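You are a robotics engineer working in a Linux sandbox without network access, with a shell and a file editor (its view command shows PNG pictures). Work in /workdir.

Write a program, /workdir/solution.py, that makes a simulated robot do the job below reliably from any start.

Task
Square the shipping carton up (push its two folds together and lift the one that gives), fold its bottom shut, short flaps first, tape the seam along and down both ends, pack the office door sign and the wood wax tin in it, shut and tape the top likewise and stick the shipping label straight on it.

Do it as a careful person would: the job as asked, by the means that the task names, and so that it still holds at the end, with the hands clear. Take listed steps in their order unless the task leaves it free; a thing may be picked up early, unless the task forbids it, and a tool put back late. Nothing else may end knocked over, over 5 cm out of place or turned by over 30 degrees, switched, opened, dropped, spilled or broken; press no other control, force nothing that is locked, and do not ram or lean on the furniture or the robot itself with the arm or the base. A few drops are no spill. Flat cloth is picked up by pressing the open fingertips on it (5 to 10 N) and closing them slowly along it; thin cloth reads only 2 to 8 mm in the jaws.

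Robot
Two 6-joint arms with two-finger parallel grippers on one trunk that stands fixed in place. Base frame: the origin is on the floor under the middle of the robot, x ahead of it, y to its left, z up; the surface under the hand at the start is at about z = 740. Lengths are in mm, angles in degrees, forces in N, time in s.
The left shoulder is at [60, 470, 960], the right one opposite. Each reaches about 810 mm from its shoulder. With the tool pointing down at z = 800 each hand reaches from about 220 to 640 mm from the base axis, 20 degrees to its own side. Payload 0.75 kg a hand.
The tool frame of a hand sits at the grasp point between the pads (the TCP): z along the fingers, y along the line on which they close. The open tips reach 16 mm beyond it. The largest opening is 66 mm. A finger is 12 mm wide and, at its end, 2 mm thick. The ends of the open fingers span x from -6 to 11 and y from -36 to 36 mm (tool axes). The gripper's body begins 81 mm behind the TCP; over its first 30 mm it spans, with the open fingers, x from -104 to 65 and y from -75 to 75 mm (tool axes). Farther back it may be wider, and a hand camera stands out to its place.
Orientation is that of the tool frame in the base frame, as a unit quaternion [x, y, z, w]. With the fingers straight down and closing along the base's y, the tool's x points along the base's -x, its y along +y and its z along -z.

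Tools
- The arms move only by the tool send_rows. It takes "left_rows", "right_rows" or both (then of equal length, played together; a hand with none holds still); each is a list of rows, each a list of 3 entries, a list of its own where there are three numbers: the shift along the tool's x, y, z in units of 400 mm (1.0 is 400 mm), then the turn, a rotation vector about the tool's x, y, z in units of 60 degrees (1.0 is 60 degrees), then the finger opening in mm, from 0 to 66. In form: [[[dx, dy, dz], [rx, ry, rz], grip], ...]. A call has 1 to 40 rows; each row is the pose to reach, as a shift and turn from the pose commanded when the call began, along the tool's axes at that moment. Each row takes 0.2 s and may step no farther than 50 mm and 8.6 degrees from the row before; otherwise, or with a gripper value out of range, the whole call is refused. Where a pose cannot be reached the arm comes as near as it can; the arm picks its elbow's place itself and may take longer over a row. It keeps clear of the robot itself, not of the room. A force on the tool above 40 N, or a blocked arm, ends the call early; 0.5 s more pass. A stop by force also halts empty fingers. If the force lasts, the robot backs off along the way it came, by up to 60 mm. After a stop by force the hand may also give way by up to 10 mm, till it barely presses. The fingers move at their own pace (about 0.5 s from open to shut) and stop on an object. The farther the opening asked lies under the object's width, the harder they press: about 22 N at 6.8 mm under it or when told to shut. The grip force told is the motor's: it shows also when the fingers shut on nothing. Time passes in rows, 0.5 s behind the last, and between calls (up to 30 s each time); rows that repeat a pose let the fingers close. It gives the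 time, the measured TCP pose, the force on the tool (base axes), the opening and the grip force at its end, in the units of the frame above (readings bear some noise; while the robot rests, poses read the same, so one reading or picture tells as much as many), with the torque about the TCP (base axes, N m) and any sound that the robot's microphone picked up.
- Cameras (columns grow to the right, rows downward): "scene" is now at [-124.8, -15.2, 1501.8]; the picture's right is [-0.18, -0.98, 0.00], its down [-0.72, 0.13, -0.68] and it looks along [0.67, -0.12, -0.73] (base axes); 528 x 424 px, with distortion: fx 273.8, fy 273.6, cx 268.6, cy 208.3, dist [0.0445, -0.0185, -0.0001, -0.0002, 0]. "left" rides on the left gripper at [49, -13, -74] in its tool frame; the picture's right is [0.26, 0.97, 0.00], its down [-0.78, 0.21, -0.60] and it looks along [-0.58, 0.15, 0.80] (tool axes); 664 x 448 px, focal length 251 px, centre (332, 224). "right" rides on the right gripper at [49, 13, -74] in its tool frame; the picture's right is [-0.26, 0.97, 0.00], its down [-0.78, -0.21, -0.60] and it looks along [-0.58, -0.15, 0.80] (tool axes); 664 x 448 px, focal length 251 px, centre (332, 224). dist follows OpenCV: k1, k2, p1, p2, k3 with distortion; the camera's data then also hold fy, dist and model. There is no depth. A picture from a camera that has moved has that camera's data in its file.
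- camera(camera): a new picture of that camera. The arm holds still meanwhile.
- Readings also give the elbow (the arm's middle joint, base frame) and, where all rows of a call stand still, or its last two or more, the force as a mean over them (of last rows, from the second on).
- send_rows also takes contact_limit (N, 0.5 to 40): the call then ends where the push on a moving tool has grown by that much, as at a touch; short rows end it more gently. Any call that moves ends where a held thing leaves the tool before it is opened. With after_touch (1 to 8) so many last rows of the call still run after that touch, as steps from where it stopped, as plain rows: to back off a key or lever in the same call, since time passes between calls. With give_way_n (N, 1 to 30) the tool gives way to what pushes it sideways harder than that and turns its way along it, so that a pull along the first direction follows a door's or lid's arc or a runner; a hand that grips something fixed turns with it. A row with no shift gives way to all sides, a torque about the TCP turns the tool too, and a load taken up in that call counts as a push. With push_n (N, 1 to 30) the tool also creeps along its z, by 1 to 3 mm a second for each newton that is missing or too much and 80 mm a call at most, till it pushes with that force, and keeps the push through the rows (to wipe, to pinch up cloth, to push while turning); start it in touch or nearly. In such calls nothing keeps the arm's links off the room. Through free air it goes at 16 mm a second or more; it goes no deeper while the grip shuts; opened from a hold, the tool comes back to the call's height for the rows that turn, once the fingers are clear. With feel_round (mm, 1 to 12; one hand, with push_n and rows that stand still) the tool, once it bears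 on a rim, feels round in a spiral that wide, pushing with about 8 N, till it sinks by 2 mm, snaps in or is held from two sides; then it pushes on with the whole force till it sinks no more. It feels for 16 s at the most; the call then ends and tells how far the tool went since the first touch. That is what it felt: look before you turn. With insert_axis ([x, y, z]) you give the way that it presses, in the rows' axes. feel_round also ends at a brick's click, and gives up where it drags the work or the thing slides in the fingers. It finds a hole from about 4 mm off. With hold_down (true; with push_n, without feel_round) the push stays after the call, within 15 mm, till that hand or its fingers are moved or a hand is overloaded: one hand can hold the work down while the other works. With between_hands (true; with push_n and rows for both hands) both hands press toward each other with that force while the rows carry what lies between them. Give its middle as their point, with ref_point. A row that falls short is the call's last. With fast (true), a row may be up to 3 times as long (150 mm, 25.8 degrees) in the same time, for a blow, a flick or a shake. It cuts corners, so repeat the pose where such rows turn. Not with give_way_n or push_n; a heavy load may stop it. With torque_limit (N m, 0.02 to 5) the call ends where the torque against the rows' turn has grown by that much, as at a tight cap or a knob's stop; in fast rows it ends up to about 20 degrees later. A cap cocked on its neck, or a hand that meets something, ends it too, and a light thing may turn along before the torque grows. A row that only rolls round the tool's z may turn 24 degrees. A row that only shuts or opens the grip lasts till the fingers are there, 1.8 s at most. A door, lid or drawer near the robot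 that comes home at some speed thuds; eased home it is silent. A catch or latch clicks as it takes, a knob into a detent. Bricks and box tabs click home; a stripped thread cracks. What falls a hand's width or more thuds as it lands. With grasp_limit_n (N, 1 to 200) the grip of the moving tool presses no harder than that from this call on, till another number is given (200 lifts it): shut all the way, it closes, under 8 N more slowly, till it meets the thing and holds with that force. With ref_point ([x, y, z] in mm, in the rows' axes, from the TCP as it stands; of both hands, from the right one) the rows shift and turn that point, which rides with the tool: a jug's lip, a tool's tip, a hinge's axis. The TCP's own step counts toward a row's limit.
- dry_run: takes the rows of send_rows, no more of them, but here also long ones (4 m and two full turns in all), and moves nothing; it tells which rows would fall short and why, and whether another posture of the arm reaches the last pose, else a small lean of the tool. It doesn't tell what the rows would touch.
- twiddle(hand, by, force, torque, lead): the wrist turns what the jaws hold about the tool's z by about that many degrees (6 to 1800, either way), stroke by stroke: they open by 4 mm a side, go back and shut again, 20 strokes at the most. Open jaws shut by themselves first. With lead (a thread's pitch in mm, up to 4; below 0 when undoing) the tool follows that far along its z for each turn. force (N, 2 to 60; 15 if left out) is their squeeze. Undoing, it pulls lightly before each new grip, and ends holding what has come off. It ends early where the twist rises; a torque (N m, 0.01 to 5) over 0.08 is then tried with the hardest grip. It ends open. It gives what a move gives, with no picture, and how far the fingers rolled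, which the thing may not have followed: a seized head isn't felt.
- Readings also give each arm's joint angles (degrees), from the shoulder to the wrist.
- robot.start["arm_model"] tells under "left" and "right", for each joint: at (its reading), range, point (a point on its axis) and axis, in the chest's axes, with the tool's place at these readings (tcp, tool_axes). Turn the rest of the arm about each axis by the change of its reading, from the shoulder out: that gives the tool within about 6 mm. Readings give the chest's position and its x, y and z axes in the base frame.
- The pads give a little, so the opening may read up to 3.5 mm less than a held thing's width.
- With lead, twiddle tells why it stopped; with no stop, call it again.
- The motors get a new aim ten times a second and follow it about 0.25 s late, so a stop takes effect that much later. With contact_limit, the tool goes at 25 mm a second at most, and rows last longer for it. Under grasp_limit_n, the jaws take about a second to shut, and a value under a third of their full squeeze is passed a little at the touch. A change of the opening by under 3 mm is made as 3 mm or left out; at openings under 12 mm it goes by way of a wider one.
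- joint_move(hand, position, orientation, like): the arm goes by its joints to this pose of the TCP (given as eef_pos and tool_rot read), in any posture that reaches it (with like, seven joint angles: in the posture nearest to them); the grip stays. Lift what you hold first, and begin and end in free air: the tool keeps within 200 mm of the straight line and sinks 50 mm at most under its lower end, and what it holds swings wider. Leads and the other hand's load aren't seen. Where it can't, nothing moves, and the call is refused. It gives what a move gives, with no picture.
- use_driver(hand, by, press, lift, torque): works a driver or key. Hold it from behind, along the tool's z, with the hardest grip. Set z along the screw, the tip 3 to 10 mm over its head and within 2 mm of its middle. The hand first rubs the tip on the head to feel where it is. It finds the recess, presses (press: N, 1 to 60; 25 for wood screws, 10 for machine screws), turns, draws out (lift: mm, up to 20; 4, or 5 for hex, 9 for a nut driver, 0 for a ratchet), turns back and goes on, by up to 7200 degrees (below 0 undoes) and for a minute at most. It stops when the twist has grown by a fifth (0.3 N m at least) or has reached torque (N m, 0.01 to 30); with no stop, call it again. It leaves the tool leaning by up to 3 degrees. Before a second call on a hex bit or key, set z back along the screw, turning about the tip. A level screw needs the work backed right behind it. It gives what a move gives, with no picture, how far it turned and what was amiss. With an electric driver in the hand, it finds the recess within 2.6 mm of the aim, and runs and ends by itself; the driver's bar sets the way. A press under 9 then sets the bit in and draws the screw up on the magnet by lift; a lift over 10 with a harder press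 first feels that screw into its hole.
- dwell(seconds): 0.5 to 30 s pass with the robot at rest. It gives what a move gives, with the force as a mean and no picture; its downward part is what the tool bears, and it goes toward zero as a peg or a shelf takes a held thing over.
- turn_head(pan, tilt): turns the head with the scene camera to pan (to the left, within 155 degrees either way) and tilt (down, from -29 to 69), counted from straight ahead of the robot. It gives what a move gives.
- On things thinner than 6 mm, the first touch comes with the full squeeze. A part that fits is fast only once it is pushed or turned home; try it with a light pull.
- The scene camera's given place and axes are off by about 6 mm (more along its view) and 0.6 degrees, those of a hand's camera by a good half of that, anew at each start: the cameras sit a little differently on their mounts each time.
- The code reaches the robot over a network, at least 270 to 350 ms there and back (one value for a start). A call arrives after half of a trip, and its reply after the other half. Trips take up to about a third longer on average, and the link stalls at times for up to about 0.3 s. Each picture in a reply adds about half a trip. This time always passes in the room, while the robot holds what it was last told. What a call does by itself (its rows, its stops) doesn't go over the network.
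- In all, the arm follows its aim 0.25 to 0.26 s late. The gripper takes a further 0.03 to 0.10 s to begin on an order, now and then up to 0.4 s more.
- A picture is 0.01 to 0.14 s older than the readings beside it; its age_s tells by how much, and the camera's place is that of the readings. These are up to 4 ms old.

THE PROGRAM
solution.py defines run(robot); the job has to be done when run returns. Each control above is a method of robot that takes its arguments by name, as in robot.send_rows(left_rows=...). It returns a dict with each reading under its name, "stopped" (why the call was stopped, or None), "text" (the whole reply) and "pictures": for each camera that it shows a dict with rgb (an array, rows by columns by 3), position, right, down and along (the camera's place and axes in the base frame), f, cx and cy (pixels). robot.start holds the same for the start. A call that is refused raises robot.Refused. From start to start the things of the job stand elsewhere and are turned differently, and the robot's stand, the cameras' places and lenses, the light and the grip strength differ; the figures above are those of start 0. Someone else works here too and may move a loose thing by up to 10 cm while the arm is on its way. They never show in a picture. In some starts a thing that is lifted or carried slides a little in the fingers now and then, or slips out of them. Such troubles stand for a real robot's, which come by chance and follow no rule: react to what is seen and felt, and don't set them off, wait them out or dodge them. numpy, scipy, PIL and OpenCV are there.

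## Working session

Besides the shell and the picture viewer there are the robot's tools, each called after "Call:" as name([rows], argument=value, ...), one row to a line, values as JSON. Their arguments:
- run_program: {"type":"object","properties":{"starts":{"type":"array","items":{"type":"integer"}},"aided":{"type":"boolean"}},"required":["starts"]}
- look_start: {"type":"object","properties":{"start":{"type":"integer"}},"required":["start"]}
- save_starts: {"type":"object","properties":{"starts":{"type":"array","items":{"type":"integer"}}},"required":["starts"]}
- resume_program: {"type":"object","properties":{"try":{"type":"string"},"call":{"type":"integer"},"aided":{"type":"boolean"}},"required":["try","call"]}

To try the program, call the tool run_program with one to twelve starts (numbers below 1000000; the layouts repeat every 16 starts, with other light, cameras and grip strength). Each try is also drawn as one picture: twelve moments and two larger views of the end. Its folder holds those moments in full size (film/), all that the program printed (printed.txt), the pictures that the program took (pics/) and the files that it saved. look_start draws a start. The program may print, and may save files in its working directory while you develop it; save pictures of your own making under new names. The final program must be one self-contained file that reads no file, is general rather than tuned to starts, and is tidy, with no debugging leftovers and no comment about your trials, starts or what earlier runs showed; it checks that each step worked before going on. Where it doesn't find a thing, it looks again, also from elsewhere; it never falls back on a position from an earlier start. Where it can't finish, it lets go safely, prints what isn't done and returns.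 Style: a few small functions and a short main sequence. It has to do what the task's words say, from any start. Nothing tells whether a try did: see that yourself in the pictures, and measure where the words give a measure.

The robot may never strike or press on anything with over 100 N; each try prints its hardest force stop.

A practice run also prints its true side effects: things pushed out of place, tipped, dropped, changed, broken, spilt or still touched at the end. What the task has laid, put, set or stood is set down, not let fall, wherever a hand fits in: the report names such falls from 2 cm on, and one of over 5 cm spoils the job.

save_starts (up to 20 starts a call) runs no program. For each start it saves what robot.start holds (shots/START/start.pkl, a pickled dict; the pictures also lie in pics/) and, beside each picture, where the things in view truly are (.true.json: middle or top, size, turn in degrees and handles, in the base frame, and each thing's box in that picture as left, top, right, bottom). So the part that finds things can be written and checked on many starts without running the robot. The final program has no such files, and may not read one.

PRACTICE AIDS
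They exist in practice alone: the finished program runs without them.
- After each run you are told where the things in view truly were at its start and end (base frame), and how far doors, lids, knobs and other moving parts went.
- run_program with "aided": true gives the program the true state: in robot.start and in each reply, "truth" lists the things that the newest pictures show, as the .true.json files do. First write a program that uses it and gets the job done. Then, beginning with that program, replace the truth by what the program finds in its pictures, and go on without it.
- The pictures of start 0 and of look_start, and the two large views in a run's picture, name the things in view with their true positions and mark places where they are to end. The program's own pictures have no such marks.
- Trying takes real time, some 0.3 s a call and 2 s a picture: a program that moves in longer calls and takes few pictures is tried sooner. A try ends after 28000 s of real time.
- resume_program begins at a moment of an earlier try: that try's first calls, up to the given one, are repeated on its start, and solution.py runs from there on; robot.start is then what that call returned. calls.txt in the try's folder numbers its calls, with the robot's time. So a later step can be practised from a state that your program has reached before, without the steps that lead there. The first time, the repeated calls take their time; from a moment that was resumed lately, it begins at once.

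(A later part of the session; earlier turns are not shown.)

```bash
cd /workdir; cat dev/job.py | head -520
```

```text
# ---------------------------------------------------------------- the sign and the tin

def grasp_place(bench, thing, place):
    """The thing's place, turned the way the left hand best takes it."""
    away = heading(place.o - SHOULDER['left'])
    if thing is bench.sign:
        return Pose(*place.o[:2], away + wrap(place.yaw - away, 180))
    return max((Pose(*place.o[:2], away + turn) for turn in range(-75, 76, 15)), key=lambda p: min(grasp_ease(p), 10) / 2
               + min(p.gap(bench.obstacles(thing), -15, 15, -45, 45), 15) - abs(p.yaw - away) / 30)


def pick_up(bot, bench, thing):
    def grasp(place, back, z):
        place = grasp_place(bench, thing, place)
        return reaching('left', place(-back, 0, z), grasp_axes(place), 66, 0)

    place = thing.place = grasp_place(bench, thing, bench.close_in(thing, lambda place: grasp(place, 35, 125)))
    thing.axes = rot(Z, -place.yaw) @ grasp(place, 0, 21)[1]
    bot.move(left=thing.carried(place, 34))
    bot.settle('left')
    bot.move(left=thing.carried(place, 0), step=10)
    thing.take(bot)
    bot.move(left=thing.carried(place, 60), step=15)


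def set_down(bot, thing, place):
    bot.move(left=thing.carried(place, 24), step=20)
    bot.settle('left', tolerance=3, tries=1)
    bot.move(left=thing.carried(place, -3), step=6)
    thing.let_go(bot, 66)
    thing.place = place
    bot.move(left=thing.carried(place, 105))


def make_room(bot, bench):
    """Moves the sign and the tin aside, out of the room that the work on the carton takes."""
    for thing in sorted((bench.sign, bench.tin), key=lambda thing: -bench.find(thing).o[1]):
        if thing.outline()[:, 1].min() < 245:
            spot = bench.free_spot(thing)
            pick_up(bot, bench, thing)
            way = np.linspace(thing.place.o, spot.o, 12)
            height = 60 if bench.label.place.gap(way, *bench.label.bounds) > 90 else 120
            bot.move(left=[thing.carried(thing.place, height), thing.carried(spot, height)], step=25)
            set_down(bot, thing, spot)
            check(bench.find(thing).near(spot, 30, 91), 'the %s is not where it was put' % thing.name)


def pack(bot, bench, thing, side):
    """Sets a thing down in the carton, on that side of its middle line."""
    box = bench.carton((upright, SPREAD))
    bench.find(thing)
    pick_up(bot, bench, thing)

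    def at(v, z, tilt):
        return box(3, v * side, z), rot(box.u, tilt * side) @ rot(Z, box.yaw) @ thing.axes

    bot.move(left=thing.carried(thing.place, 225))
    bench.hover(left=at(0, 140, 0))
    bot.move(left=at(0, 20, 0))
    bot.settle('left', tolerance=3, tries=2)
    bot.move(left=[at(14, -15, 8), at(31, -45, 16), at(31, -77, 16)], step=7, turn=3)
    check(box.local(bot.left.pose[0])[2] < -58, 'the %s does not go down into the carton' % thing.name)
    thing.let_go(bot, thing.width + 9)
    bot.move(left=[at(24, -35, 16), at(0, 20, 0), at(0, 140, 0)], step=12, turn=4)
    thing.place = None
    bot.view('left')


# ---------------------------------------------------------------- opening the carton

def opening_axes(flat):
    return {hand: rot(flat.v, 33 * MIRROR[hand]) @ frame(-Z, -flat.u) for hand in HANDS}


def opening_room(flat, things, edge):
    """The least clearance that opening the carton has where it lies."""
    axes = opening_axes(flat)
    reach = [spare_reach(h, flat(u, -25, z) - TIP * axes[h][:, 2], axes[h])
             for h, u, z in (('left', -128, 0), ('right', 284, 0), ('right', -20, 75))]
    return min(flat.gap(things, -215, 260, -127, 127), flat.gap(things, -260, -128, -90, 80),
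               flat.gap(things, 260, 410, -100, 0), min(flat(-215, -127)[0], flat(260, -127)[0]) - PLATE + 15,
               min(flat(-140, -35)[0], flat(290, -35)[0]) - edge - 5, flat(-40)[1] + 175, *reach)


def opening_place(flat, things, edge):
    """A place near the flat carton's own with room to open it."""
    def merit(place):
        sweep = flat.toward(place, .5).gap(things, -110, 260, -127, 127)
        return min(opening_room(place, things, edge), 35) + min(sweep, 0) - norm(place(75) - flat(75)) / 40 \
            - abs(place.yaw - flat.yaw) / 8

    return max((Pose(x, y, yaw) for x in range(310, int(edge) + 140, 10) for y in range(-260, 30, 10)
                for yaw in range(-105, -69, 5)), key=merit)


def drag(bot, bench, goal):
    """Slides the flat carton under the open fingertips."""
    flat = bench.box

    def at(place, z, pull=0):
        return reaching('right', place(75, 0, z), frame(-Z, -place.u), 66, force=unit(goal(75) - flat(75) + Z) * pull)

    bench.hover(right=at(flat, 80))
    bot.move(right=[at(flat, 40), at(flat, 22)], step=10)
    bot.move(right=(None,), hold=5, push_n=7)
    bot.move(right=[at(flat.toward(goal, t), 22, 4) for t in (.1, .4, .7, 1)], step=15, turn=3, hold=2, push_n=7)
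    bot.move(right=[at(goal, 30), at(goal, 90)], step=15)
    bench.box = goal


def touch_table(bot, hand, point, R):
    for _ in range(4):
        bot.push_on(**{hand: reaching(hand, point - Z * 15, R)}, contact_limit=5)
        if bot.arms[hand].tip[2] < TABLE + 9:
            return
    raise Trouble('the %s hand does not get down to the table' % hand)


def square_up(bot, bench):
    """Pushes the folds together, lifts the right one and bends the tube past square, since it springs back."""
    flat, left, right = bench.box, bot.left, bot.right
    u, axes, spots = flat.u, opening_axes(flat), {'left': flat(-128, -25), 'right': flat(284, -25)}
    bench.hover(**{h: reaching(h, spots[h] + Z * 90, axes[h], grip) for h, grip in zip(HANDS, (0, 14))})
    bot.move(**{h: reaching(h, spots[h] + Z * 25, axes[h]) for h in HANDS})
    bot.settle(*HANDS, tolerance=2.5, tries=2)
    for hand in HANDS:
        touch_table(bot, hand, spots[hand], axes[hand])

    def fold(tip, push):
        return reaching('right', tip, axes['right'], force=-u * push)

    def arc(angles, push, radius=150):
        return [fold(hinge + u * (radius * cos(a) - 4) + Z * radius * sin(a), push) for a in angles]

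    stop, tip = left.aim[0] - Z * 3, flat(265, -25, right.tip[2] - TABLE + 5)
    bot.push_on(left=[(stop + u * k,) for k in (0, 15, 29)],
                right=[fold(tip + u * 19, 0), fold(tip, 0), fold(tip, 14)], step=5)
    hinge = right.tip - u * 150 - Z * 5
    bot.push_on(right=arc([12], 13), step=3)
    bot.push_on(right=arc([15], 10) + arc([20], 8) + arc([25], 7), step=6)
    bot.push_on(left=reaching('left', stop + u * 22 + axes['left'][:, 2] * TIP + Z * 3, rot(flat.v, -12) @ axes['left']),
                right=arc((35, 45, 55, 65), 5), step=8)
    bot.push_on(right=arc((75, 82, 89), 2, 148), step=6)
    bot.push_on(right=(None,), hold=6, push_n=12, insert_axis=list(right.sent[1].T @ -Z))
    p = left.aim[0]
    bot.push_on(left=[(p - u * 20 + Z * 6,), (p - u * 70 + Z * 60,), (p - u * 200 + Z * 220,)], step=12)
    bot.push_on(right=arc(range(93, 130, 3), 2, 147), step=8, hold=8)
    bot.view('scene'); bot.view('right')
    bot.push_on(right=arc(range(120, 84, -5), 0, 150), step=10)
    bot.view('scene'); bot.view('right')
    bot.push_on(right=(right.aim[0] - right.aim[1][:, 2] * 40, None, 24), step=6)
    bot.view('scene'); bot.view('right')
    bot.push_on(right=(right.aim[0] + Z * 60,))


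def stand_up(bot, bench):
    """Pinches the upper long flap at the near end and lets the carton hang from it, that end up."""
    shift, rise = 75 * cos(bench.state[0]), 75 * sin(bench.state[0])
    tube, goal = Pose(*bench.box(shift)[:2], bench.box.yaw), bench.site

    def path(flip, spin):
        def at(t, up=0, back=0, grip=0):
            axes = rot(Z, tube.yaw + spin * t) @ rot(X, -90 * min(1, t / .65))
            centre = tube.toward(goal, t)(0, 0, np.interp(t, (0, .2, .55, .8, 1), (rise + 2, 150, 172, 150, 140)))
            p = centre + axes @ (V(shift, -50, rise) + rot(X, -np.interp(t, (0, .1), (8, 15))) @ V(0, -66, 0))
            z = axes @ rot(X, -np.interp(t, (0, .2), (25, 15))) @ Y
            return p + Z * up - z * back, frame(z, np.cross(axes[:, 0], z) * flip), grip

        return [at(0, 70, 70, 60), at(0, -4, 50, 60), at(0, -4, 0, 60), at(0, 4)] + [at(t / 15) for t in range(1, 16)]

    turn = wrap(goal.yaw - tube.yaw, 180)
    ways = [(hand, path(flip, turn + more)) for hand in HANDS for flip in (1, -1) for more in (0, -180, 180)]
    ways.sort(key=lambda option: -ease(*option))
    hand, way = next((option for option in ways[:4] if bot.can_follow(*option)), ways[0])
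    arm = bot.arms[hand]
    bench.hover(**{hand: way[0]})
    bot.move(**{hand: way[1]})
    bot.settle(hand, tolerance=3, tries=2)
    bot.move(**{hand: way[2]}, step=12)
    bot.move(**{hand: way[3]}, hold=3)
    check(arm.width > 1.5, 'the flap was missed')
    bot.move(**{hand: way[4:]}, step=20, turn=5)
    p, R = arm.aim
    plumb = rot(np.cross(R[:, 2], -Z), 12) @ R
    bot.move(**{hand: (p - Z * (14 - arm.miss()[2]) + (R - plumb)[:, 2] * 66, plumb)}, step=4, turn=2)
    bot.grip(**{hand: 40})
    bot.move(**{hand: (arm.aim[0] + Z * 70,)})
    bench.box = goal


def erect(bot, bench):
    """Opens the flat carton and stands it on its top flaps."""
    for patience in range(8):
        flat = bench.carton(*LYING, *ERECT)
        if bench.shape is inverted:
            return
        if bench.state[0] > 30:
            stand_up(bot, bench)
            continue
        things = bench.obstacles()
        goal, room = opening_place(flat, things, bench.edge), opening_room(flat, things, bench.edge)
        if room < min(15, opening_room(goal, things, bench.edge) - 14) - 5 * patience:
            drag(bot, bench, goal)
        else:
            square_up(bot, bench)
    raise Trouble('the carton does not stand up')


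# ---------------------------------------------------------------- moving the carton

def carry(bot, bench, goal, bends=()):
    """Takes the open carton to the goal by its short flaps, and there shears it through these angles."""
    box, shear, goal = bench.box, bench.state[0], goal.at(bench.box.o[2])

    def at(hand, flip, place, angle, z, grip=0):
        wall = bearing(place.yaw + angle) * MIRROR[hand]
        return reaching(hand, place(111 * MIRROR[hand], 0, z) - wall * 45, frame(-Z, np.cross(wall, Z) * flip), grip, 0)

    lifted = [(box.toward(goal, t), shear + (90 - shear) * t, 60) for t in (0, .25, .5, .75, 1)]
    lifted += [(goal, angle, 57) for angle in bends]
    flips = {h: max((1, -1), key=lambda flip: ease(h, [at(h, flip, *s) for s in lifted])) for h in HANDS}

    def both(*station):
        return {h: at(h, flips[h], *station) for h in HANDS}

    bench.hover(**both(box, shear, 120, 56))
    bot.move(**both(box, shear, 46, 56))
    bot.settle(*HANDS, tolerance=4, tries=1)
    bot.grip(left=0, right=0, hold=3)
    check(min(bot.left.width, bot.right.width) > 1.5, 'a short flap was missed')
    bot.move(**together(*[both(*station) for station in lifted]), step=10, turn=4)
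    bot.move(**both(goal, 90, 42), step=5)
    bot.grip(left=40, right=40)
    bot.move(**both(goal, 90, 125, 40))
    bench.box = goal


def set_on_site(bot, bench, *states):
    """Brings the open carton to where its flaps are folded, and bends it square there."""
    for _ in range(4):
        box = bench.carton(*states)
        box = bench.box = Pose(*box.o[:2], bench.site.yaw - 25 + wrap(box.yaw - bench.site.yaw + 25, 180), box.o[2])
        square = bench.state[0] > 80
        if square and box.near(bench.site, 22, 9):
            return
        carry(bot, bench, bench.site, () if square else [*range(100, 161, 10), *[160] * 12, *range(150, 89, -10)])
    raise Trouble('the carton does not stand square in its place')


def clamp(place, roll, lean, gap, squeeze=0):
    """Both hands' poses with the open fingertips at the carton's end walls, rolled about its length."""
    poses = {}
    for hand in HANDS:
        out, y = place.u * MIRROR[hand], rot(place.u, roll) @ place.v * MIRROR[hand]
        z, tip = -out * cos(lean) - Z * sin(lean), place.o + out * (114 + gap)
        R = frame(z - y * (y @ z), y)
        poses[hand] = *loaded(hand, tip - TIP * R[:, 2], R, (-out * squeeze, tip)), 66
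    return poses


def swivel(bot, bench, goal):
    """Slides and turns the shut carton on the table between the fingertips."""
    start = bench.box.raised(-40)
    goal = goal.at(start.o[2])
    bench.hover(**clamp(start.raised(100), 180, 70, 35))
    bot.move(**clamp(start, 180, 56, 24))
    bot.settle(*HANDS, tolerance=4, tries=2)
    bot.move(**together(*[clamp(start.toward(goal, t / 6), 180, 56, 4) for t in range(7)]), step=10, turn=3)
    bot.move(**together(clamp(goal, 180, 56, 30), clamp(goal.raised(100), 180, 56, 70)), step=15)


def roll_over(bot, bench, goal):
    """Takes the carton between both hands and sets it on its taped bottom. The tips only hold square to a wall."""
    start, high, goal = bench.box.raised(-70), goal.at(TABLE + 175), goal.at(TABLE + 70)
    bench.hover(**clamp(start.raised(90), -25, 20, 60))
    bot.move(**clamp(start.raised(8), -25, 7, 20))
    bot.settle(*HANDS, tolerance=3, tries=2)
    bot.move(**together(clamp(start, -25, 7, 0), clamp(start, -25, 7, 0, 11)), step=6, hold=1)
    bot.move(**together(clamp(start.raised(40), -25, 7, 0, 11), clamp(high, -25, 7, 0, 11)), step=15, turn=4)
    bot.move(**together(*[clamp(high, roll, 7, 0, 11) for roll in range(-15, 156, 10)]), turn=5)
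    bot.move(**clamp(goal.raised(25), 155, 7, 0, 11), step=15)
    bot.move(**clamp(goal.raised(-14), 155, 7, 0, 11), step=4)
    bot.move(**together(clamp(goal, 155, 7, 0), clamp(goal.raised(8), 155, 7, 25)), step=8)
    bot.move(**clamp(goal.raised(180), 155, 30, 70))


def turn_over(bot, bench):
    x = max(320, bench.edge + 70)
    goal = Pose(x, max(.7 * x - 275, bench.gun.outline()[:, 1].max() + 320), -90, TOPS[inverted])
    for _ in range(6):
        box = bench.carton((inverted, SHUT), (upright, OPEN))
        if bench.shape is upright:
            return
        if box.near(goal, 30, 10):
            roll_over(bot, bench, goal)
        else:
            swivel(bot, bench, goal)
            bench.box = goal
    raise Trouble('the carton does not turn over')


# ---------------------------------------------------------------- the flaps

def leaning(box, hand, lean):
    """Tool axes that lean back along the carton toward the hand's side, closing across it, camera up."""
    return frame(-Z * cos(lean) - box.u * MIRROR[hand] * sin(lean), box.v * MIRROR[hand])


def on_long_flaps(box, angle, side, radius=58, push=0):
    """Both hands' shut fingertips on the outside (side 1) or inside (-1) of the long flaps, folded in by that angle."""
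    v, z = 75 - radius * sin(angle) + 6 * side * cos(angle), radius * cos(angle) + 5 * side * sin(angle)
    lean, apart = np.interp(v, (20, 35, 65), (42, 35, 25)) + max(z - 55, 0) / 4, np.interp(v, (20, 35, 65), (12, 0, -10))
    inward, down = box.v * cos(min(angle, 90)), -Z * sin(min(angle, 90))
    return {h: reaching(h, box(apart * MIRROR[h], -v * MIRROR[h], z - 4), leaning(box, h, lean), 0,
                        force=(inward * MIRROR[h] + down) * push * side) for h in HANDS}


def spread_flaps(bot, bench):
    """Bends the long flaps outward, so that a hand fits in between."""
    box = bench.carton((upright, OPEN), (upright, SPREAD))
    bench.hover(**on_long_flaps(box, 8, -1, 140))
    bot.move(**on_long_flaps(box, 18, -1, 55))
    bot.settle(*HANDS, tolerance=4, tries=1)
    bot.move(**together(*[on_long_flaps(box, a, -1, 52, 4) for a in (-5, -20, -30, -45, -55, -70)]), step=8, hold=6)
    bot.move(**together(*[on_long_flaps(box, a, -1, r) for a, r in ((-30, 60), (0, 80), (0, 170))]), step=15)


def fold_short_flaps(bot, bench):
    """Holds both short flaps far past level for a while, so that they spring back no higher than level."""
    box = bench.box

    def at(u, z, lean=0, push=0):
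        return {h: reaching(h, box(u * MIRROR[h], 0, z - 8), leaning(box, h, lean), 0, force=box.u * MIRROR[h] * push)
                for h in HANDS}

    arc = [(112 - 53 * sin(a) + 7 * cos(a), 53 * cos(a) + 4 * sin(a), 12 - a / 6) for a in (0, 30, 45, 60, 75)]
    bench.hover(**at(146, 130, 12))
    bot.move(**at(146, 55, 12))
    bot.settle(*HANDS, tolerance=4, tries=1)
    bot.move(**together(*[at(*p) for p in arc + [(74, -10), (76, -30), (83, -43, -3, 4)]]), step=8)
    bot.call('dwell', seconds=9)
    bot.move(**together(at(78, -30), at(80, 60), at(100, 140, 12)), step=20)


def shut_long_flaps(bot, bench):
    """Folds both long flaps down and leaves the left hand pressing on both, astride the seam."""
    box = bench.box
    bench.hover(**on_long_flaps(box, -20, 1, 135))
    bot.move(**together(on_long_flaps(box, -35, 1, 105), on_long_flaps(box, -46, 1, 70)))
    bot.settle(*HANDS, tolerance=4, tries=1)
    folding = (-20, 2), (0, 4), (20, 6), (40, 6), (60, 6), (80, 4), (102, 0)
    bot.move(**together(*[on_long_flaps(box, a, 1, push=push) for a, push in folding]), step=7, hold=2)
    R = leaning(box, 'left', 38)
    bot.move(left=[reaching('left', box(-42, 20, 6), R), reaching('left', box(-55, 0, 6), R, 44)], step=6, hold=1)
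    bot.settle('left', tolerance=3, tries=2)
    bot.move(left=reaching('left', box(-55, 0, -3), R, force=-Z * 14), step=6)
    bot.move(right=reaching('right', box(90, -30, 120), leaning(box, 'right', 38)))
    bot.rest('right')


# ---------------------------------------------------------------- the tape gun

ROLLER = V(141.5, -50.5, 0)


def gun_grip(x):
    """The tool's axes and point in the gun's frame, from the gun's pitch, three shifts, twist and roll in the jaws."""
    return turn_by((x[5], 0, x[4])).T @ rot(Y, -x[0]) @ frame(-Z, -Y), V(x[1], x[3] - 17, x[2])


def gun_pose(origin, axes, grip):
    """The tool's pose that puts the held gun's frame there."""
    R, p = gun_grip(grip)
    return origin + axes @ p, axes @ R


def sight_grip(bot, bench):
    """Sees how the gun lies in the jaws, since it droops and may slide."""
    p, R = bot.right.pose

    def held(parts):
        return lambda x: [p + (part - gun_grip(x)[1]) @ gun_grip(x)[0] @ R.T for part in parts]

    grip, _ = bot.view('right').fit('red', held(GUN_RED), bench.grip, (12, 8, 8, 1.5, 5, 2), (60, 40, 25, 12, 6, 3))
    bench.grip, count = bot.view('scene').fit('gun', held(GUN_BODY), grip, (3, 3, 3, 3, 2, 2), (5, 3, 2, 2))
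    check(count > 20, 'the tape gun is not to be seen in the hand')


def take_gun(bot, bench):
    def at(place, z):
        return *gun_pose(place(0, 0, 29 + z), rot(Z, place.yaw), (33, -43.4, -6, 0, 0, 0)), 60

    gun = bench.gun
    bench.find(gun, bot.view('scene'))
    place = bench.close_in(gun, lambda place: at(place, 110))
    bot.move(right=at(place, 38))
    bot.settle('right')
    bot.move(right=at(place, 0), step=10)
    gun.take(bot)
    gun.home, bench.grip = gun.home or place, V(40, -43.4, -2, 0, 0, 0)
    bot.move(right=[at(place, 60)[:2], at(place, 280)[:2]], step=15)


def return_gun(bot, bench):
    def at(z):
        return gun_pose(bench.gun.home(0, 0, 29 + z), rot(Z, bench.gun.home.yaw), bench.grip)

    bot.fly(right=at(280))
    bot.move(right=at(90), step=20)
    sight_grip(bot, bench)
    bot.move(right=at(30), step=10)
    bot.settle('right', tolerance=4, tries=2)
    bot.move(right=at(-4), step=5, hold=1)
    bench.gun.let_go(bot, 60)
    bench.gun.place = bench.gun.home
    bot.move(right=(bot.right.aim[0] + Z * 130,))


class Taper:
    """Leads the gun's roller along the carton's seam."""

    def __init__(self, bot, bench):
        self.bot, self.bench, self.bias = bot, bench, np.zeros(3)

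    def pose(self, u, z, slope, along=0, up=0):
        """The tool's pose with the roller at (u, z), pushing with (along, up), and the gun rising at that slope."""
        box = self.bench.box
        x, y = box.u * cos(slope) - Z * sin(slope), box.u * sin(slope) + Z * cos(slope)
        axes, roller = np.column_stack([x, y, np.cross(x, y)]), box(u, 0, z)
        p, R = gun_pose(roller - axes @ ROLLER, axes, self.bench.grip)
        p, R = loaded('right', p, R, (box.u * along + Z * up, roller), (Z * 5, p + (roller - p) * .42))
        return p + box(*self.bias) - box.o, R

    def roller(self):
        (p, R), (axes, point) = self.bot.right.pose, gun_grip(self.bench.grip)
        return self.bench.box.local(p + R @ axes.T @ (ROLLER - point))

    def go(self, u, z, *how, fix=(0, .7, 0), step=6, turn=3, hold=0):
        """Moves on, and takes that share of the roller's miss out of the later moves."""
        self.bot.push_on(right=self.pose(u, z, *how), step=step, turn=turn, hold=hold)
        check(self.bench.gun.still_held(self.bot), 'the tape gun has slipped from the hand')
        self.bias -= (self.roller() - V(u, 0, z)) * V(*fix)
        return self.roller()


def hold_aside(bot, box):
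    """Moves the left hand off the seam, to hold the carton down by the far flap."""
    R, p = frame(-Z + bearing(box.yaw - 65), -bearing(box.yaw + 25)), bot.left.pose[0]
    bot.move(left=[(p + Z * 40,), (p + Z * 60 - box.u * 40 + box.v * 100,)], step=20)
    bot.fly(left=reaching('left', box(0, 62, 50), R, 0))
    bot.move(left=reaching('left', box(0, 54, 14), R))
    bot.settle('left', tolerance=3, tries=1)
    bot.move(left=reaching('left', box(0, 54, -3), R, force=-Z * 14), step=6)


def lay_tape(bot, bench, push=7):
    """Rolls the tape up the far end wall, along the seam and down the near end wall, where it is cut."""
    gun = Taper(bot, bench)
    bot.fly(right=gun.pose(200, 60, 100))
    sight_grip(bot, bench)
    gun.go(155, -38, 135, fix=(.5, .8, .8), step=20, turn=6)
    gun.go(122, -38, 135, -push, fix=(0, .7, .5), hold=1)
    wall = gun.go(122, -4, 130, -push)[0]
    for z in range(14, 60, 8):
        if gun.go(120, z, 118, -push)[0] < wall - 8:
            break
    gun.bias[2] *= .5
    gun.go(104, 12, 100, 0, -push)
    gun.go(40, 12, 80, 0, -push)
    hold_aside(bot, bench.box)
    gun.go(-40, 12, 70, 0, -push)
    top = gun.go(-100, 12, 55, 0, -push)[2]
    for u in range(-118, -165, -8):
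        if gun.go(u, 12, 42, 0, -push)[2] < top - 9:
            break
    gun.go(-122, -2, 30, push)
    gun.go(-122, -55, 28, push)
    bot.move(right=[gun.pose(*s) for s in ((-150, -55, 28), (-175, -45, 40), (-170, 10, 55), (-120, 70, 70))], step=15)
    bot.move(left=(bot.left.pose[0] + Z * 90,))


def seal(bot, bench, shape):
    """Folds the carton's upper end shut, short flaps first, and tapes it."""
    states = [(shape, state) for state in (OPEN, SPREAD, FOLDED, AJAR, SHUT)]
    bench.carton(*states)
    if bench.state[1] < 25:
        fold_short_flaps(bot, bench)
        bench.carton((shape, FOLDED))
    shut_long_flaps(bot, bench)
    bench.carton((shape, SHUT), clear=False)
    take_gun(bot, bench)
    lay_tape(bot, bench)
    return_gun(bot, bench)
    bench.carton(*states)
    check(min(bench.state[1], bench.state[3]) > 70, 'the tape does not hold the flaps')
    look(bot,'right',bench.box(270,0,90),bench.box(110,0,-40))


# ---------------------------------------------------------------- the label

def label_grasp(label, style, back=0, up=0, pitch=20):
    """The left hand's pose at a label's near end: the fingers nearly level, askew by the style's angle, either way up."""
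    askew, flip = style
    way = bearing(label.yaw + askew)
    return reaching('left', label(-43, -.47 * askew, up) - way * back, rot(label.v, pitch) @ frame(way, Z * flip))[:2]


def take_label(bot, bench, spot):
    label = bench.find(bench.label).raised(75)

    def merit(style):
        poses = [label_grasp(place, style, *how) for place in (label, spot) for how in ((45, 90), (40, 0), (0, 0))]
        return min(ease('left', poses), 12) - abs(style[0]) / 10

    style = max(((askew, flip) for askew in range(-45, 46, 15) for flip in (-1, 1)), key=merit)
    P_(style, merit(style))
    bot.fly(left=(*label_grasp(label, style, 45, 90), 30))
    bot.move(left=label_grasp(label, style, 40))
```

```bash
cd /workdir; sed -n 520,640p dev/job.py; cat dev/bench.py
```

```text
    bot.move(left=label_grasp(label, style, 40))
    bot.settle('left')
    bot.view('left')
    bot.move(left=label_grasp(label, style), step=8)
    bot.settle('left', tries=2)
    bot.grip(left=0, hold=3)
    bench.label.held = True
    bot.move(left=[label_grasp(label, style, back, up) for back, up in ((0, 15), (5, 40), (30, 90), (30, 150))], step=6)
    bot.view('left'); bot.view('scene')
    return style


def stick_label(bot, bench):
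    """Lays the label's far end on the carton, presses it on, lets go of the near end and presses that on too."""
    box = bench.carton((upright, SHUT))
    spot = Pose(*box(-8, 32)[:2], box.yaw, box.o[2])
    style = take_label(bot, bench, spot)

    def held(up, pitch, back=0):
        sag = 100 - np.sqrt(100 ** 2 - min(up, 60) ** 2)
        return label_grasp(Pose(*spot(sag)[:2], spot.yaw, spot.o[2]), style, back, up, pitch)

    def tap(u):
        R = leaning(box, 'right', 10)
        bot.move(right=reaching('right', spot(u, 0, 22), R))
        bot.move(right=reaching('right', spot(u), R, force=-Z * 7), step=6, hold=1)
        bot.move(right=reaching('right', spot(u, 0, 22), R), step=10)

    bench.hover(left=held(130, 15))
    bot.move(left=held(75, 15))
    bot.settle('left')
    bot.view('scene'); bot.view('left')
    bot.move(left=[held(45, 15), held(25, 20), held(5, 26)], step=6)
    bot.view('scene'); bot.view('left')
    bot.fly(right=reaching('right', spot(45, 0, 80), leaning(box, 'right', 10), 0))
    for u in (45, 15, -15):
        tap(u)
    bot.grip(left=12)
    bench.label.held = False
    bot.move(left=[held(8, 26, 30), held(70, 26, 80)], step=8)
    tap(-45)
    bot.move(right=(bot.right.aim[0] + Z * 80,))
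    bench.carton((upright, SHUT))


# ---------------------------------------------------------------- the job

def back_off(bot, bench, hand):
    """Lets go of the carton, and takes the hand up and out of the work."""
    arm = bot.arms[hand]
    if not any(thing.hand == hand and thing.still_held(bot) for thing in bench.things):
        bot.push_on(**{hand: (None, None, max(arm.grip, 30))}, hold=2)
    p, R = arm.aim
    p = p - R[:, 2] * 30
    bot.push_on(**{hand: [(p + Z * 10,), reaching(hand, V(*p[:2], max(p[2], 1030)), R, ahead=0)]}, step=15)


def withdraw(bot, bench):
    """Gets both hands clear, and sets down what they hold."""
    try:
        for hand in HANDS:
            back_off(bot, bench, hand)
        if bench.gun.held:
            return_gun(bot, bench)
        for thing in bench.sign, bench.tin:
            if thing.held:
                bot.fly(left=thing.carried(thing.place, 260))
                set_down(bot, thing, thing.place)
        bot.rest()
    except Trouble as trouble:
        print('On the way out:', trouble)


def persist(bot, bench, step, *args):
    """Tries a step a few times, each time from a fresh look. True if it worked."""
    for _ in range(4):
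        try:
            step(bot, bench, *args)
            return True
        except Trouble as trouble:
            print('Trouble:', trouble)
            withdraw(bot, bench)
    return False


def plan(bench):
    return [('calibrate the arms and cameras', calibrate),
            ('find the things', survey),
            ('make room', make_room),
            ('open the carton', erect),
            ('square it up', set_on_site, *ERECT),
            ('shut and tape the bottom', seal, inverted),
            ('turn the carton over', turn_over),
            ('spread its top flaps', spread_flaps),
            ('pack the door sign', pack, bench.sign, 1),
            ('pack the wax tin', pack, bench.tin, -1),
            ('bring the carton back', set_on_site, (upright, SPREAD)),
            ('shut and tape the top', seal, upright),
            ('stick the label on', stick_label)]


def run(robot):
    bot = Bot(robot)
    bench = Bench(bot)
    steps = plan(bench)
    while steps and persist(bot, bench, *steps[0][1:]):
        steps.pop(0)
    print('Not done: ' + ', '.join(step[0] for step in steps) if steps else 'Done.')


# ---------------------------------------------------------------- the bench

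PLATE = 185.0
TOPS = {lying: TABLE, inverted: TABLE + 181, upright: TABLE + 107}
LYING = [(lying, (shear,)) for shear in (2, 20, 40, 60, 80)]
ERECT = [(inverted, (shear, 0, 0, 0, 0)) for shear in (70, 90, 110)]
OPEN, SPREAD, FOLDED = (90, 0, 0, 0, 0), (90, -25, 0, -25, 0), (90, -10, 90, -10, 90)
AJAR, SHUT = (90, 50, 90, 50, 90), (90, 90, 90, 90, 90)


def grasp_axes(place):
    return frame(-Z * cos(14) + place.u * sin(14), place.v)


def grasp_ease(place):
    return ease('left', [(place(0, 0, 21), grasp_axes(place))])


class Thing:
    """A loose thing: its looks and bounds, the hand for it, its width in the jaws, and the part of the table to search."""

    def __init__(self, name, colour, shape, bounds, hand, width, region, turns):
        self.name, self.colour, self.shape, self.bounds = name, colour, shape, bounds
        self.hand, self.width, self.region, self.turns = hand, width, V(*region), turns
        self.place = self.home = self.axes = None
        self.held = False

    def outline(self, place=None):
        return (place or self.place).outline(*self.bounds)

    def sight(self, view, guess, reach, turns):
        """Its place, if the view shows it within reach of the guess."""
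        match, x = search(view, self.colour, self.shape, guess, reach, turns if len(self.turns) > 1 else [0])
        radii = (4, 3, 2, 2) if view.name == 'scene' else (16, 8, 4, 3)
        x, count = view.fit(self.colour, self.shape, x, (15, 15, 8), radii)
        return Pose(*x) if match > .45 and count > 10 else None

    def carried(self, place, z):
        """The hand's pose that holds it that far above a place."""
        return reaching(self.hand, place(0, 0, 21 + z), rot(Z, place.yaw) @ self.axes, ahead=0)[:2]

    def take(self, bot):
        bot.grip(**{self.hand: 0}, hold=3)
        self.held = abs(bot.arms[self.hand].width - self.width) < 5
        check(self.held, 'the %s was missed' % self.name)

    def still_held(self, bot):
        self.held = self.held and bot.arms[self.hand].width > self.width - 8
        return self.held

    def let_go(self, bot, opening):
        check(self.still_held(bot), 'the %s has slipped from the hand' % self.name)
        self.held = False
        bot.grip(**{self.hand: opening})


class Bench:
    """What is known of the table and the things on it."""

    def __init__(self, bot):
        self.bot = bot
        self.edge = self.site = self.box = self.shape = self.state = self.grip = None
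        self.sign = Thing('door sign', 'wood', sign_shape, (-75, 75, -23, 23), 'left', 45, (430, 150, 0), range(-90, 90, 6))
        self.tin = Thing('wax tin', 'lid', tin_shape, (-27, 27, -27, 27), 'left', 54, (430, 150, 0), [0])
        self.gun = Thing('tape gun', 'gun', gun_shape, (-154, 154, -62, 62), 'right', 22, (480, -520, 10), range(-80, 81, 5))
        self.label = Thing('label', 'paper', label_shape, (-57, 86, -60, 60), 'left', 0, (570, 130, 0), range(-60, 61, 5))
        self.things = self.sign, self.tin, self.gun, self.label

    def obstacles(self, *spared):
        return np.vstack([thing.outline() for thing in self.things if thing.place and thing not in spared])

    def glance(self, hand, target):
        """A picture of the target from the hand's camera, high above it."""
        away = bearing(heading(target - SHOULDER[hand]))
        R = frame(-Z * cos(20) + away * sin(20), np.cross(Z, away))
        self.bot.fly(**{hand: reaching(hand, target - away * 90 + Z * 270, R, 66)})
        return self.bot.view(hand)

    def find(self, thing, view=None):
        """Looks for a thing with the scene camera, and then with a hand's camera from several places."""
        if view is None:
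            self.bot.rest()
            view = self.bot.view('scene')
        place = thing.sight(view, thing.region, 180 if thing is self.label else 290, thing.turns)
        for dx, dy in ((0, 0), (-100, 120), (100, 120), (-100, -120), (100, -120)):
            if place is None:
                guess = thing.region + V(dx, dy, 0)
                place = thing.sight(self.glance(thing.hand, V(*guess[:2], TABLE)), guess, 140, thing.turns)
        check(place, 'the %s is not to be seen' % thing.name)
        thing.place = place
        return place

    def close_in(self, thing, hover):
        """Brings the hand to hover(place) over a thing, and follows the thing if it is not where it was."""
        for _ in range(5):
            before = thing.place
            self.bot.fly(**{thing.hand: hover(before)})
            place = thing.sight(self.bot.view(thing.hand), before.values, 120, range(-40, 41, 5))
            thing.place = place or self.find(thing)
            if place and place.near(before, 15, 8):
                return place
        raise Trouble('the %s does not stay in sight' % thing.name)

    def sight_carton(self, view, states, guess, reach, turns):
        """How well the view bears out the best of these states, and its shape and values."""
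        def fitted(shape, state):
            x = search(view, 'card', shape, V(*guess, *state), reach, turns, 5)[1]
            x = search(view, 'card', shape, x, 40, range(-10, 11, 5))[1]
            x = view.fit('card', shape, x, (15, 15, 6, 10, 15, 15, 15, 15)[:len(x)], (6, 4, 3, 2, 2))[0]
            return view.bears_out('card', shape(x)), shape, x

        return max((fitted(*state) for state in states), key=lambda option: option[0])

    def carton(self, *states, clear=True):
        """Finds the carton, in one of these states, with the hands out of the way. Gives the middle of its top."""
        if clear:
            self.bot.rest()
        for reach, turns in ((130, range(-40, 41, 5)), (280, range(-90, 90, 5))):
            share, shape, x = self.sight_carton(self.bot.view('scene'), states, self.box.values, reach, turns)
            if share > (.42 if clear else .2):
                self.shape, self.state, self.box = shape, x[3:], Pose(*x[:3], TOPS[shape])
                return self.box
        raise Trouble('the carton is not as it should be')

    def hover(self, **goals):
        """Flies to the carton, and makes sure that it is still where it was seen."""
        self.bot.fly(**goals)
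        view, x = self.bot.view('scene'), np.r_[self.box.values, self.state]
        here, around = (search(view, 'card', self.shape, x, reach, turns)[0]
                        for reach, turns in ((6, [0]), (120, range(-30, 31, 6))))
        check(here > around - .07, 'the carton has been moved')

    def free_spot(self, thing):
        """A bare place on the left of the table, clear of the work on the carton."""
        xs, ys = np.arange(150, 750, 4), np.arange(150, 600, 4)
        view = self.bot.view('scene')
        bare = view.at(view.table, level_grid(xs, ys, TABLE)) > .5
        room = cv2.distanceTransform(cv2.medianBlur(bare.astype(np.uint8), 3), cv2.DIST_L2, 3) * 4

        def merit(spot):
            cells = ((thing.outline(spot)[:, :2] - 150) / 4).round().astype(int)
            return min(room[cells[:, 1], cells[:, 0]].min(), 36) + min(grasp_ease(spot), 10) - abs(spot.o[1] - 320) / 12 \
                - (spot.o[0] - self.edge) / 25

        return max((Pose(self.edge + x, y, 0) for x in range(50, 260, 10) for y in range(280, 430, 10)), key=merit)


def calibrate(bot, bench):
    """Looks at the flat carton from many sides, to learn the errors of the arms and the cameras."""
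    bot.call('turn_head', pan=0, tilt=54)
    for hand in HANDS:
        bot.view(hand)
    bot.rest()
    views = [bot.view('scene')]
    match, flat = search(views[0], 'card', flat_carton, V(450, -120, -90), 280, range(-70, 71, 4))
    check(match > .6, 'the flat carton is not to be seen')
    for k in range(8):
        poses = {hand: survey_pose(hand, k, Pose(*flat)(75)) for hand in HANDS}
        poses = {hand: pose for hand, pose in poses.items() if pose}
        if poses:
            bot.fly(**poses)
        views += [bot.view(hand) for hand in poses]
    bot.rest()
    views.append(bot.view('scene'))
    errors, counts = solve_errors(views, flat)
    check(min(counts[0], counts[-1], np.percentile(counts, 20)) > 45, 'the views of the carton disagree')
    bot.correct(errors)
    bench.box = Pose(*flat)


def survey(bot, bench):
    """Finds the table's near edge and the things on it."""
    bot.rest()
    view, xs = bot.view('scene'), np.arange(150, 450, 2)
    share = view.at(view.table, level_grid(xs, np.arange(-400, 341, 20), TABLE)).mean(0)
    bench.edge = float(xs[gaussian_filter1d(share, 4, order=1).argmax()])
    bench.site = Pose(max(340, bench.edge + 75), -90, -41)
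    for thing in bench.things:
        bench.find(thing, view)
```

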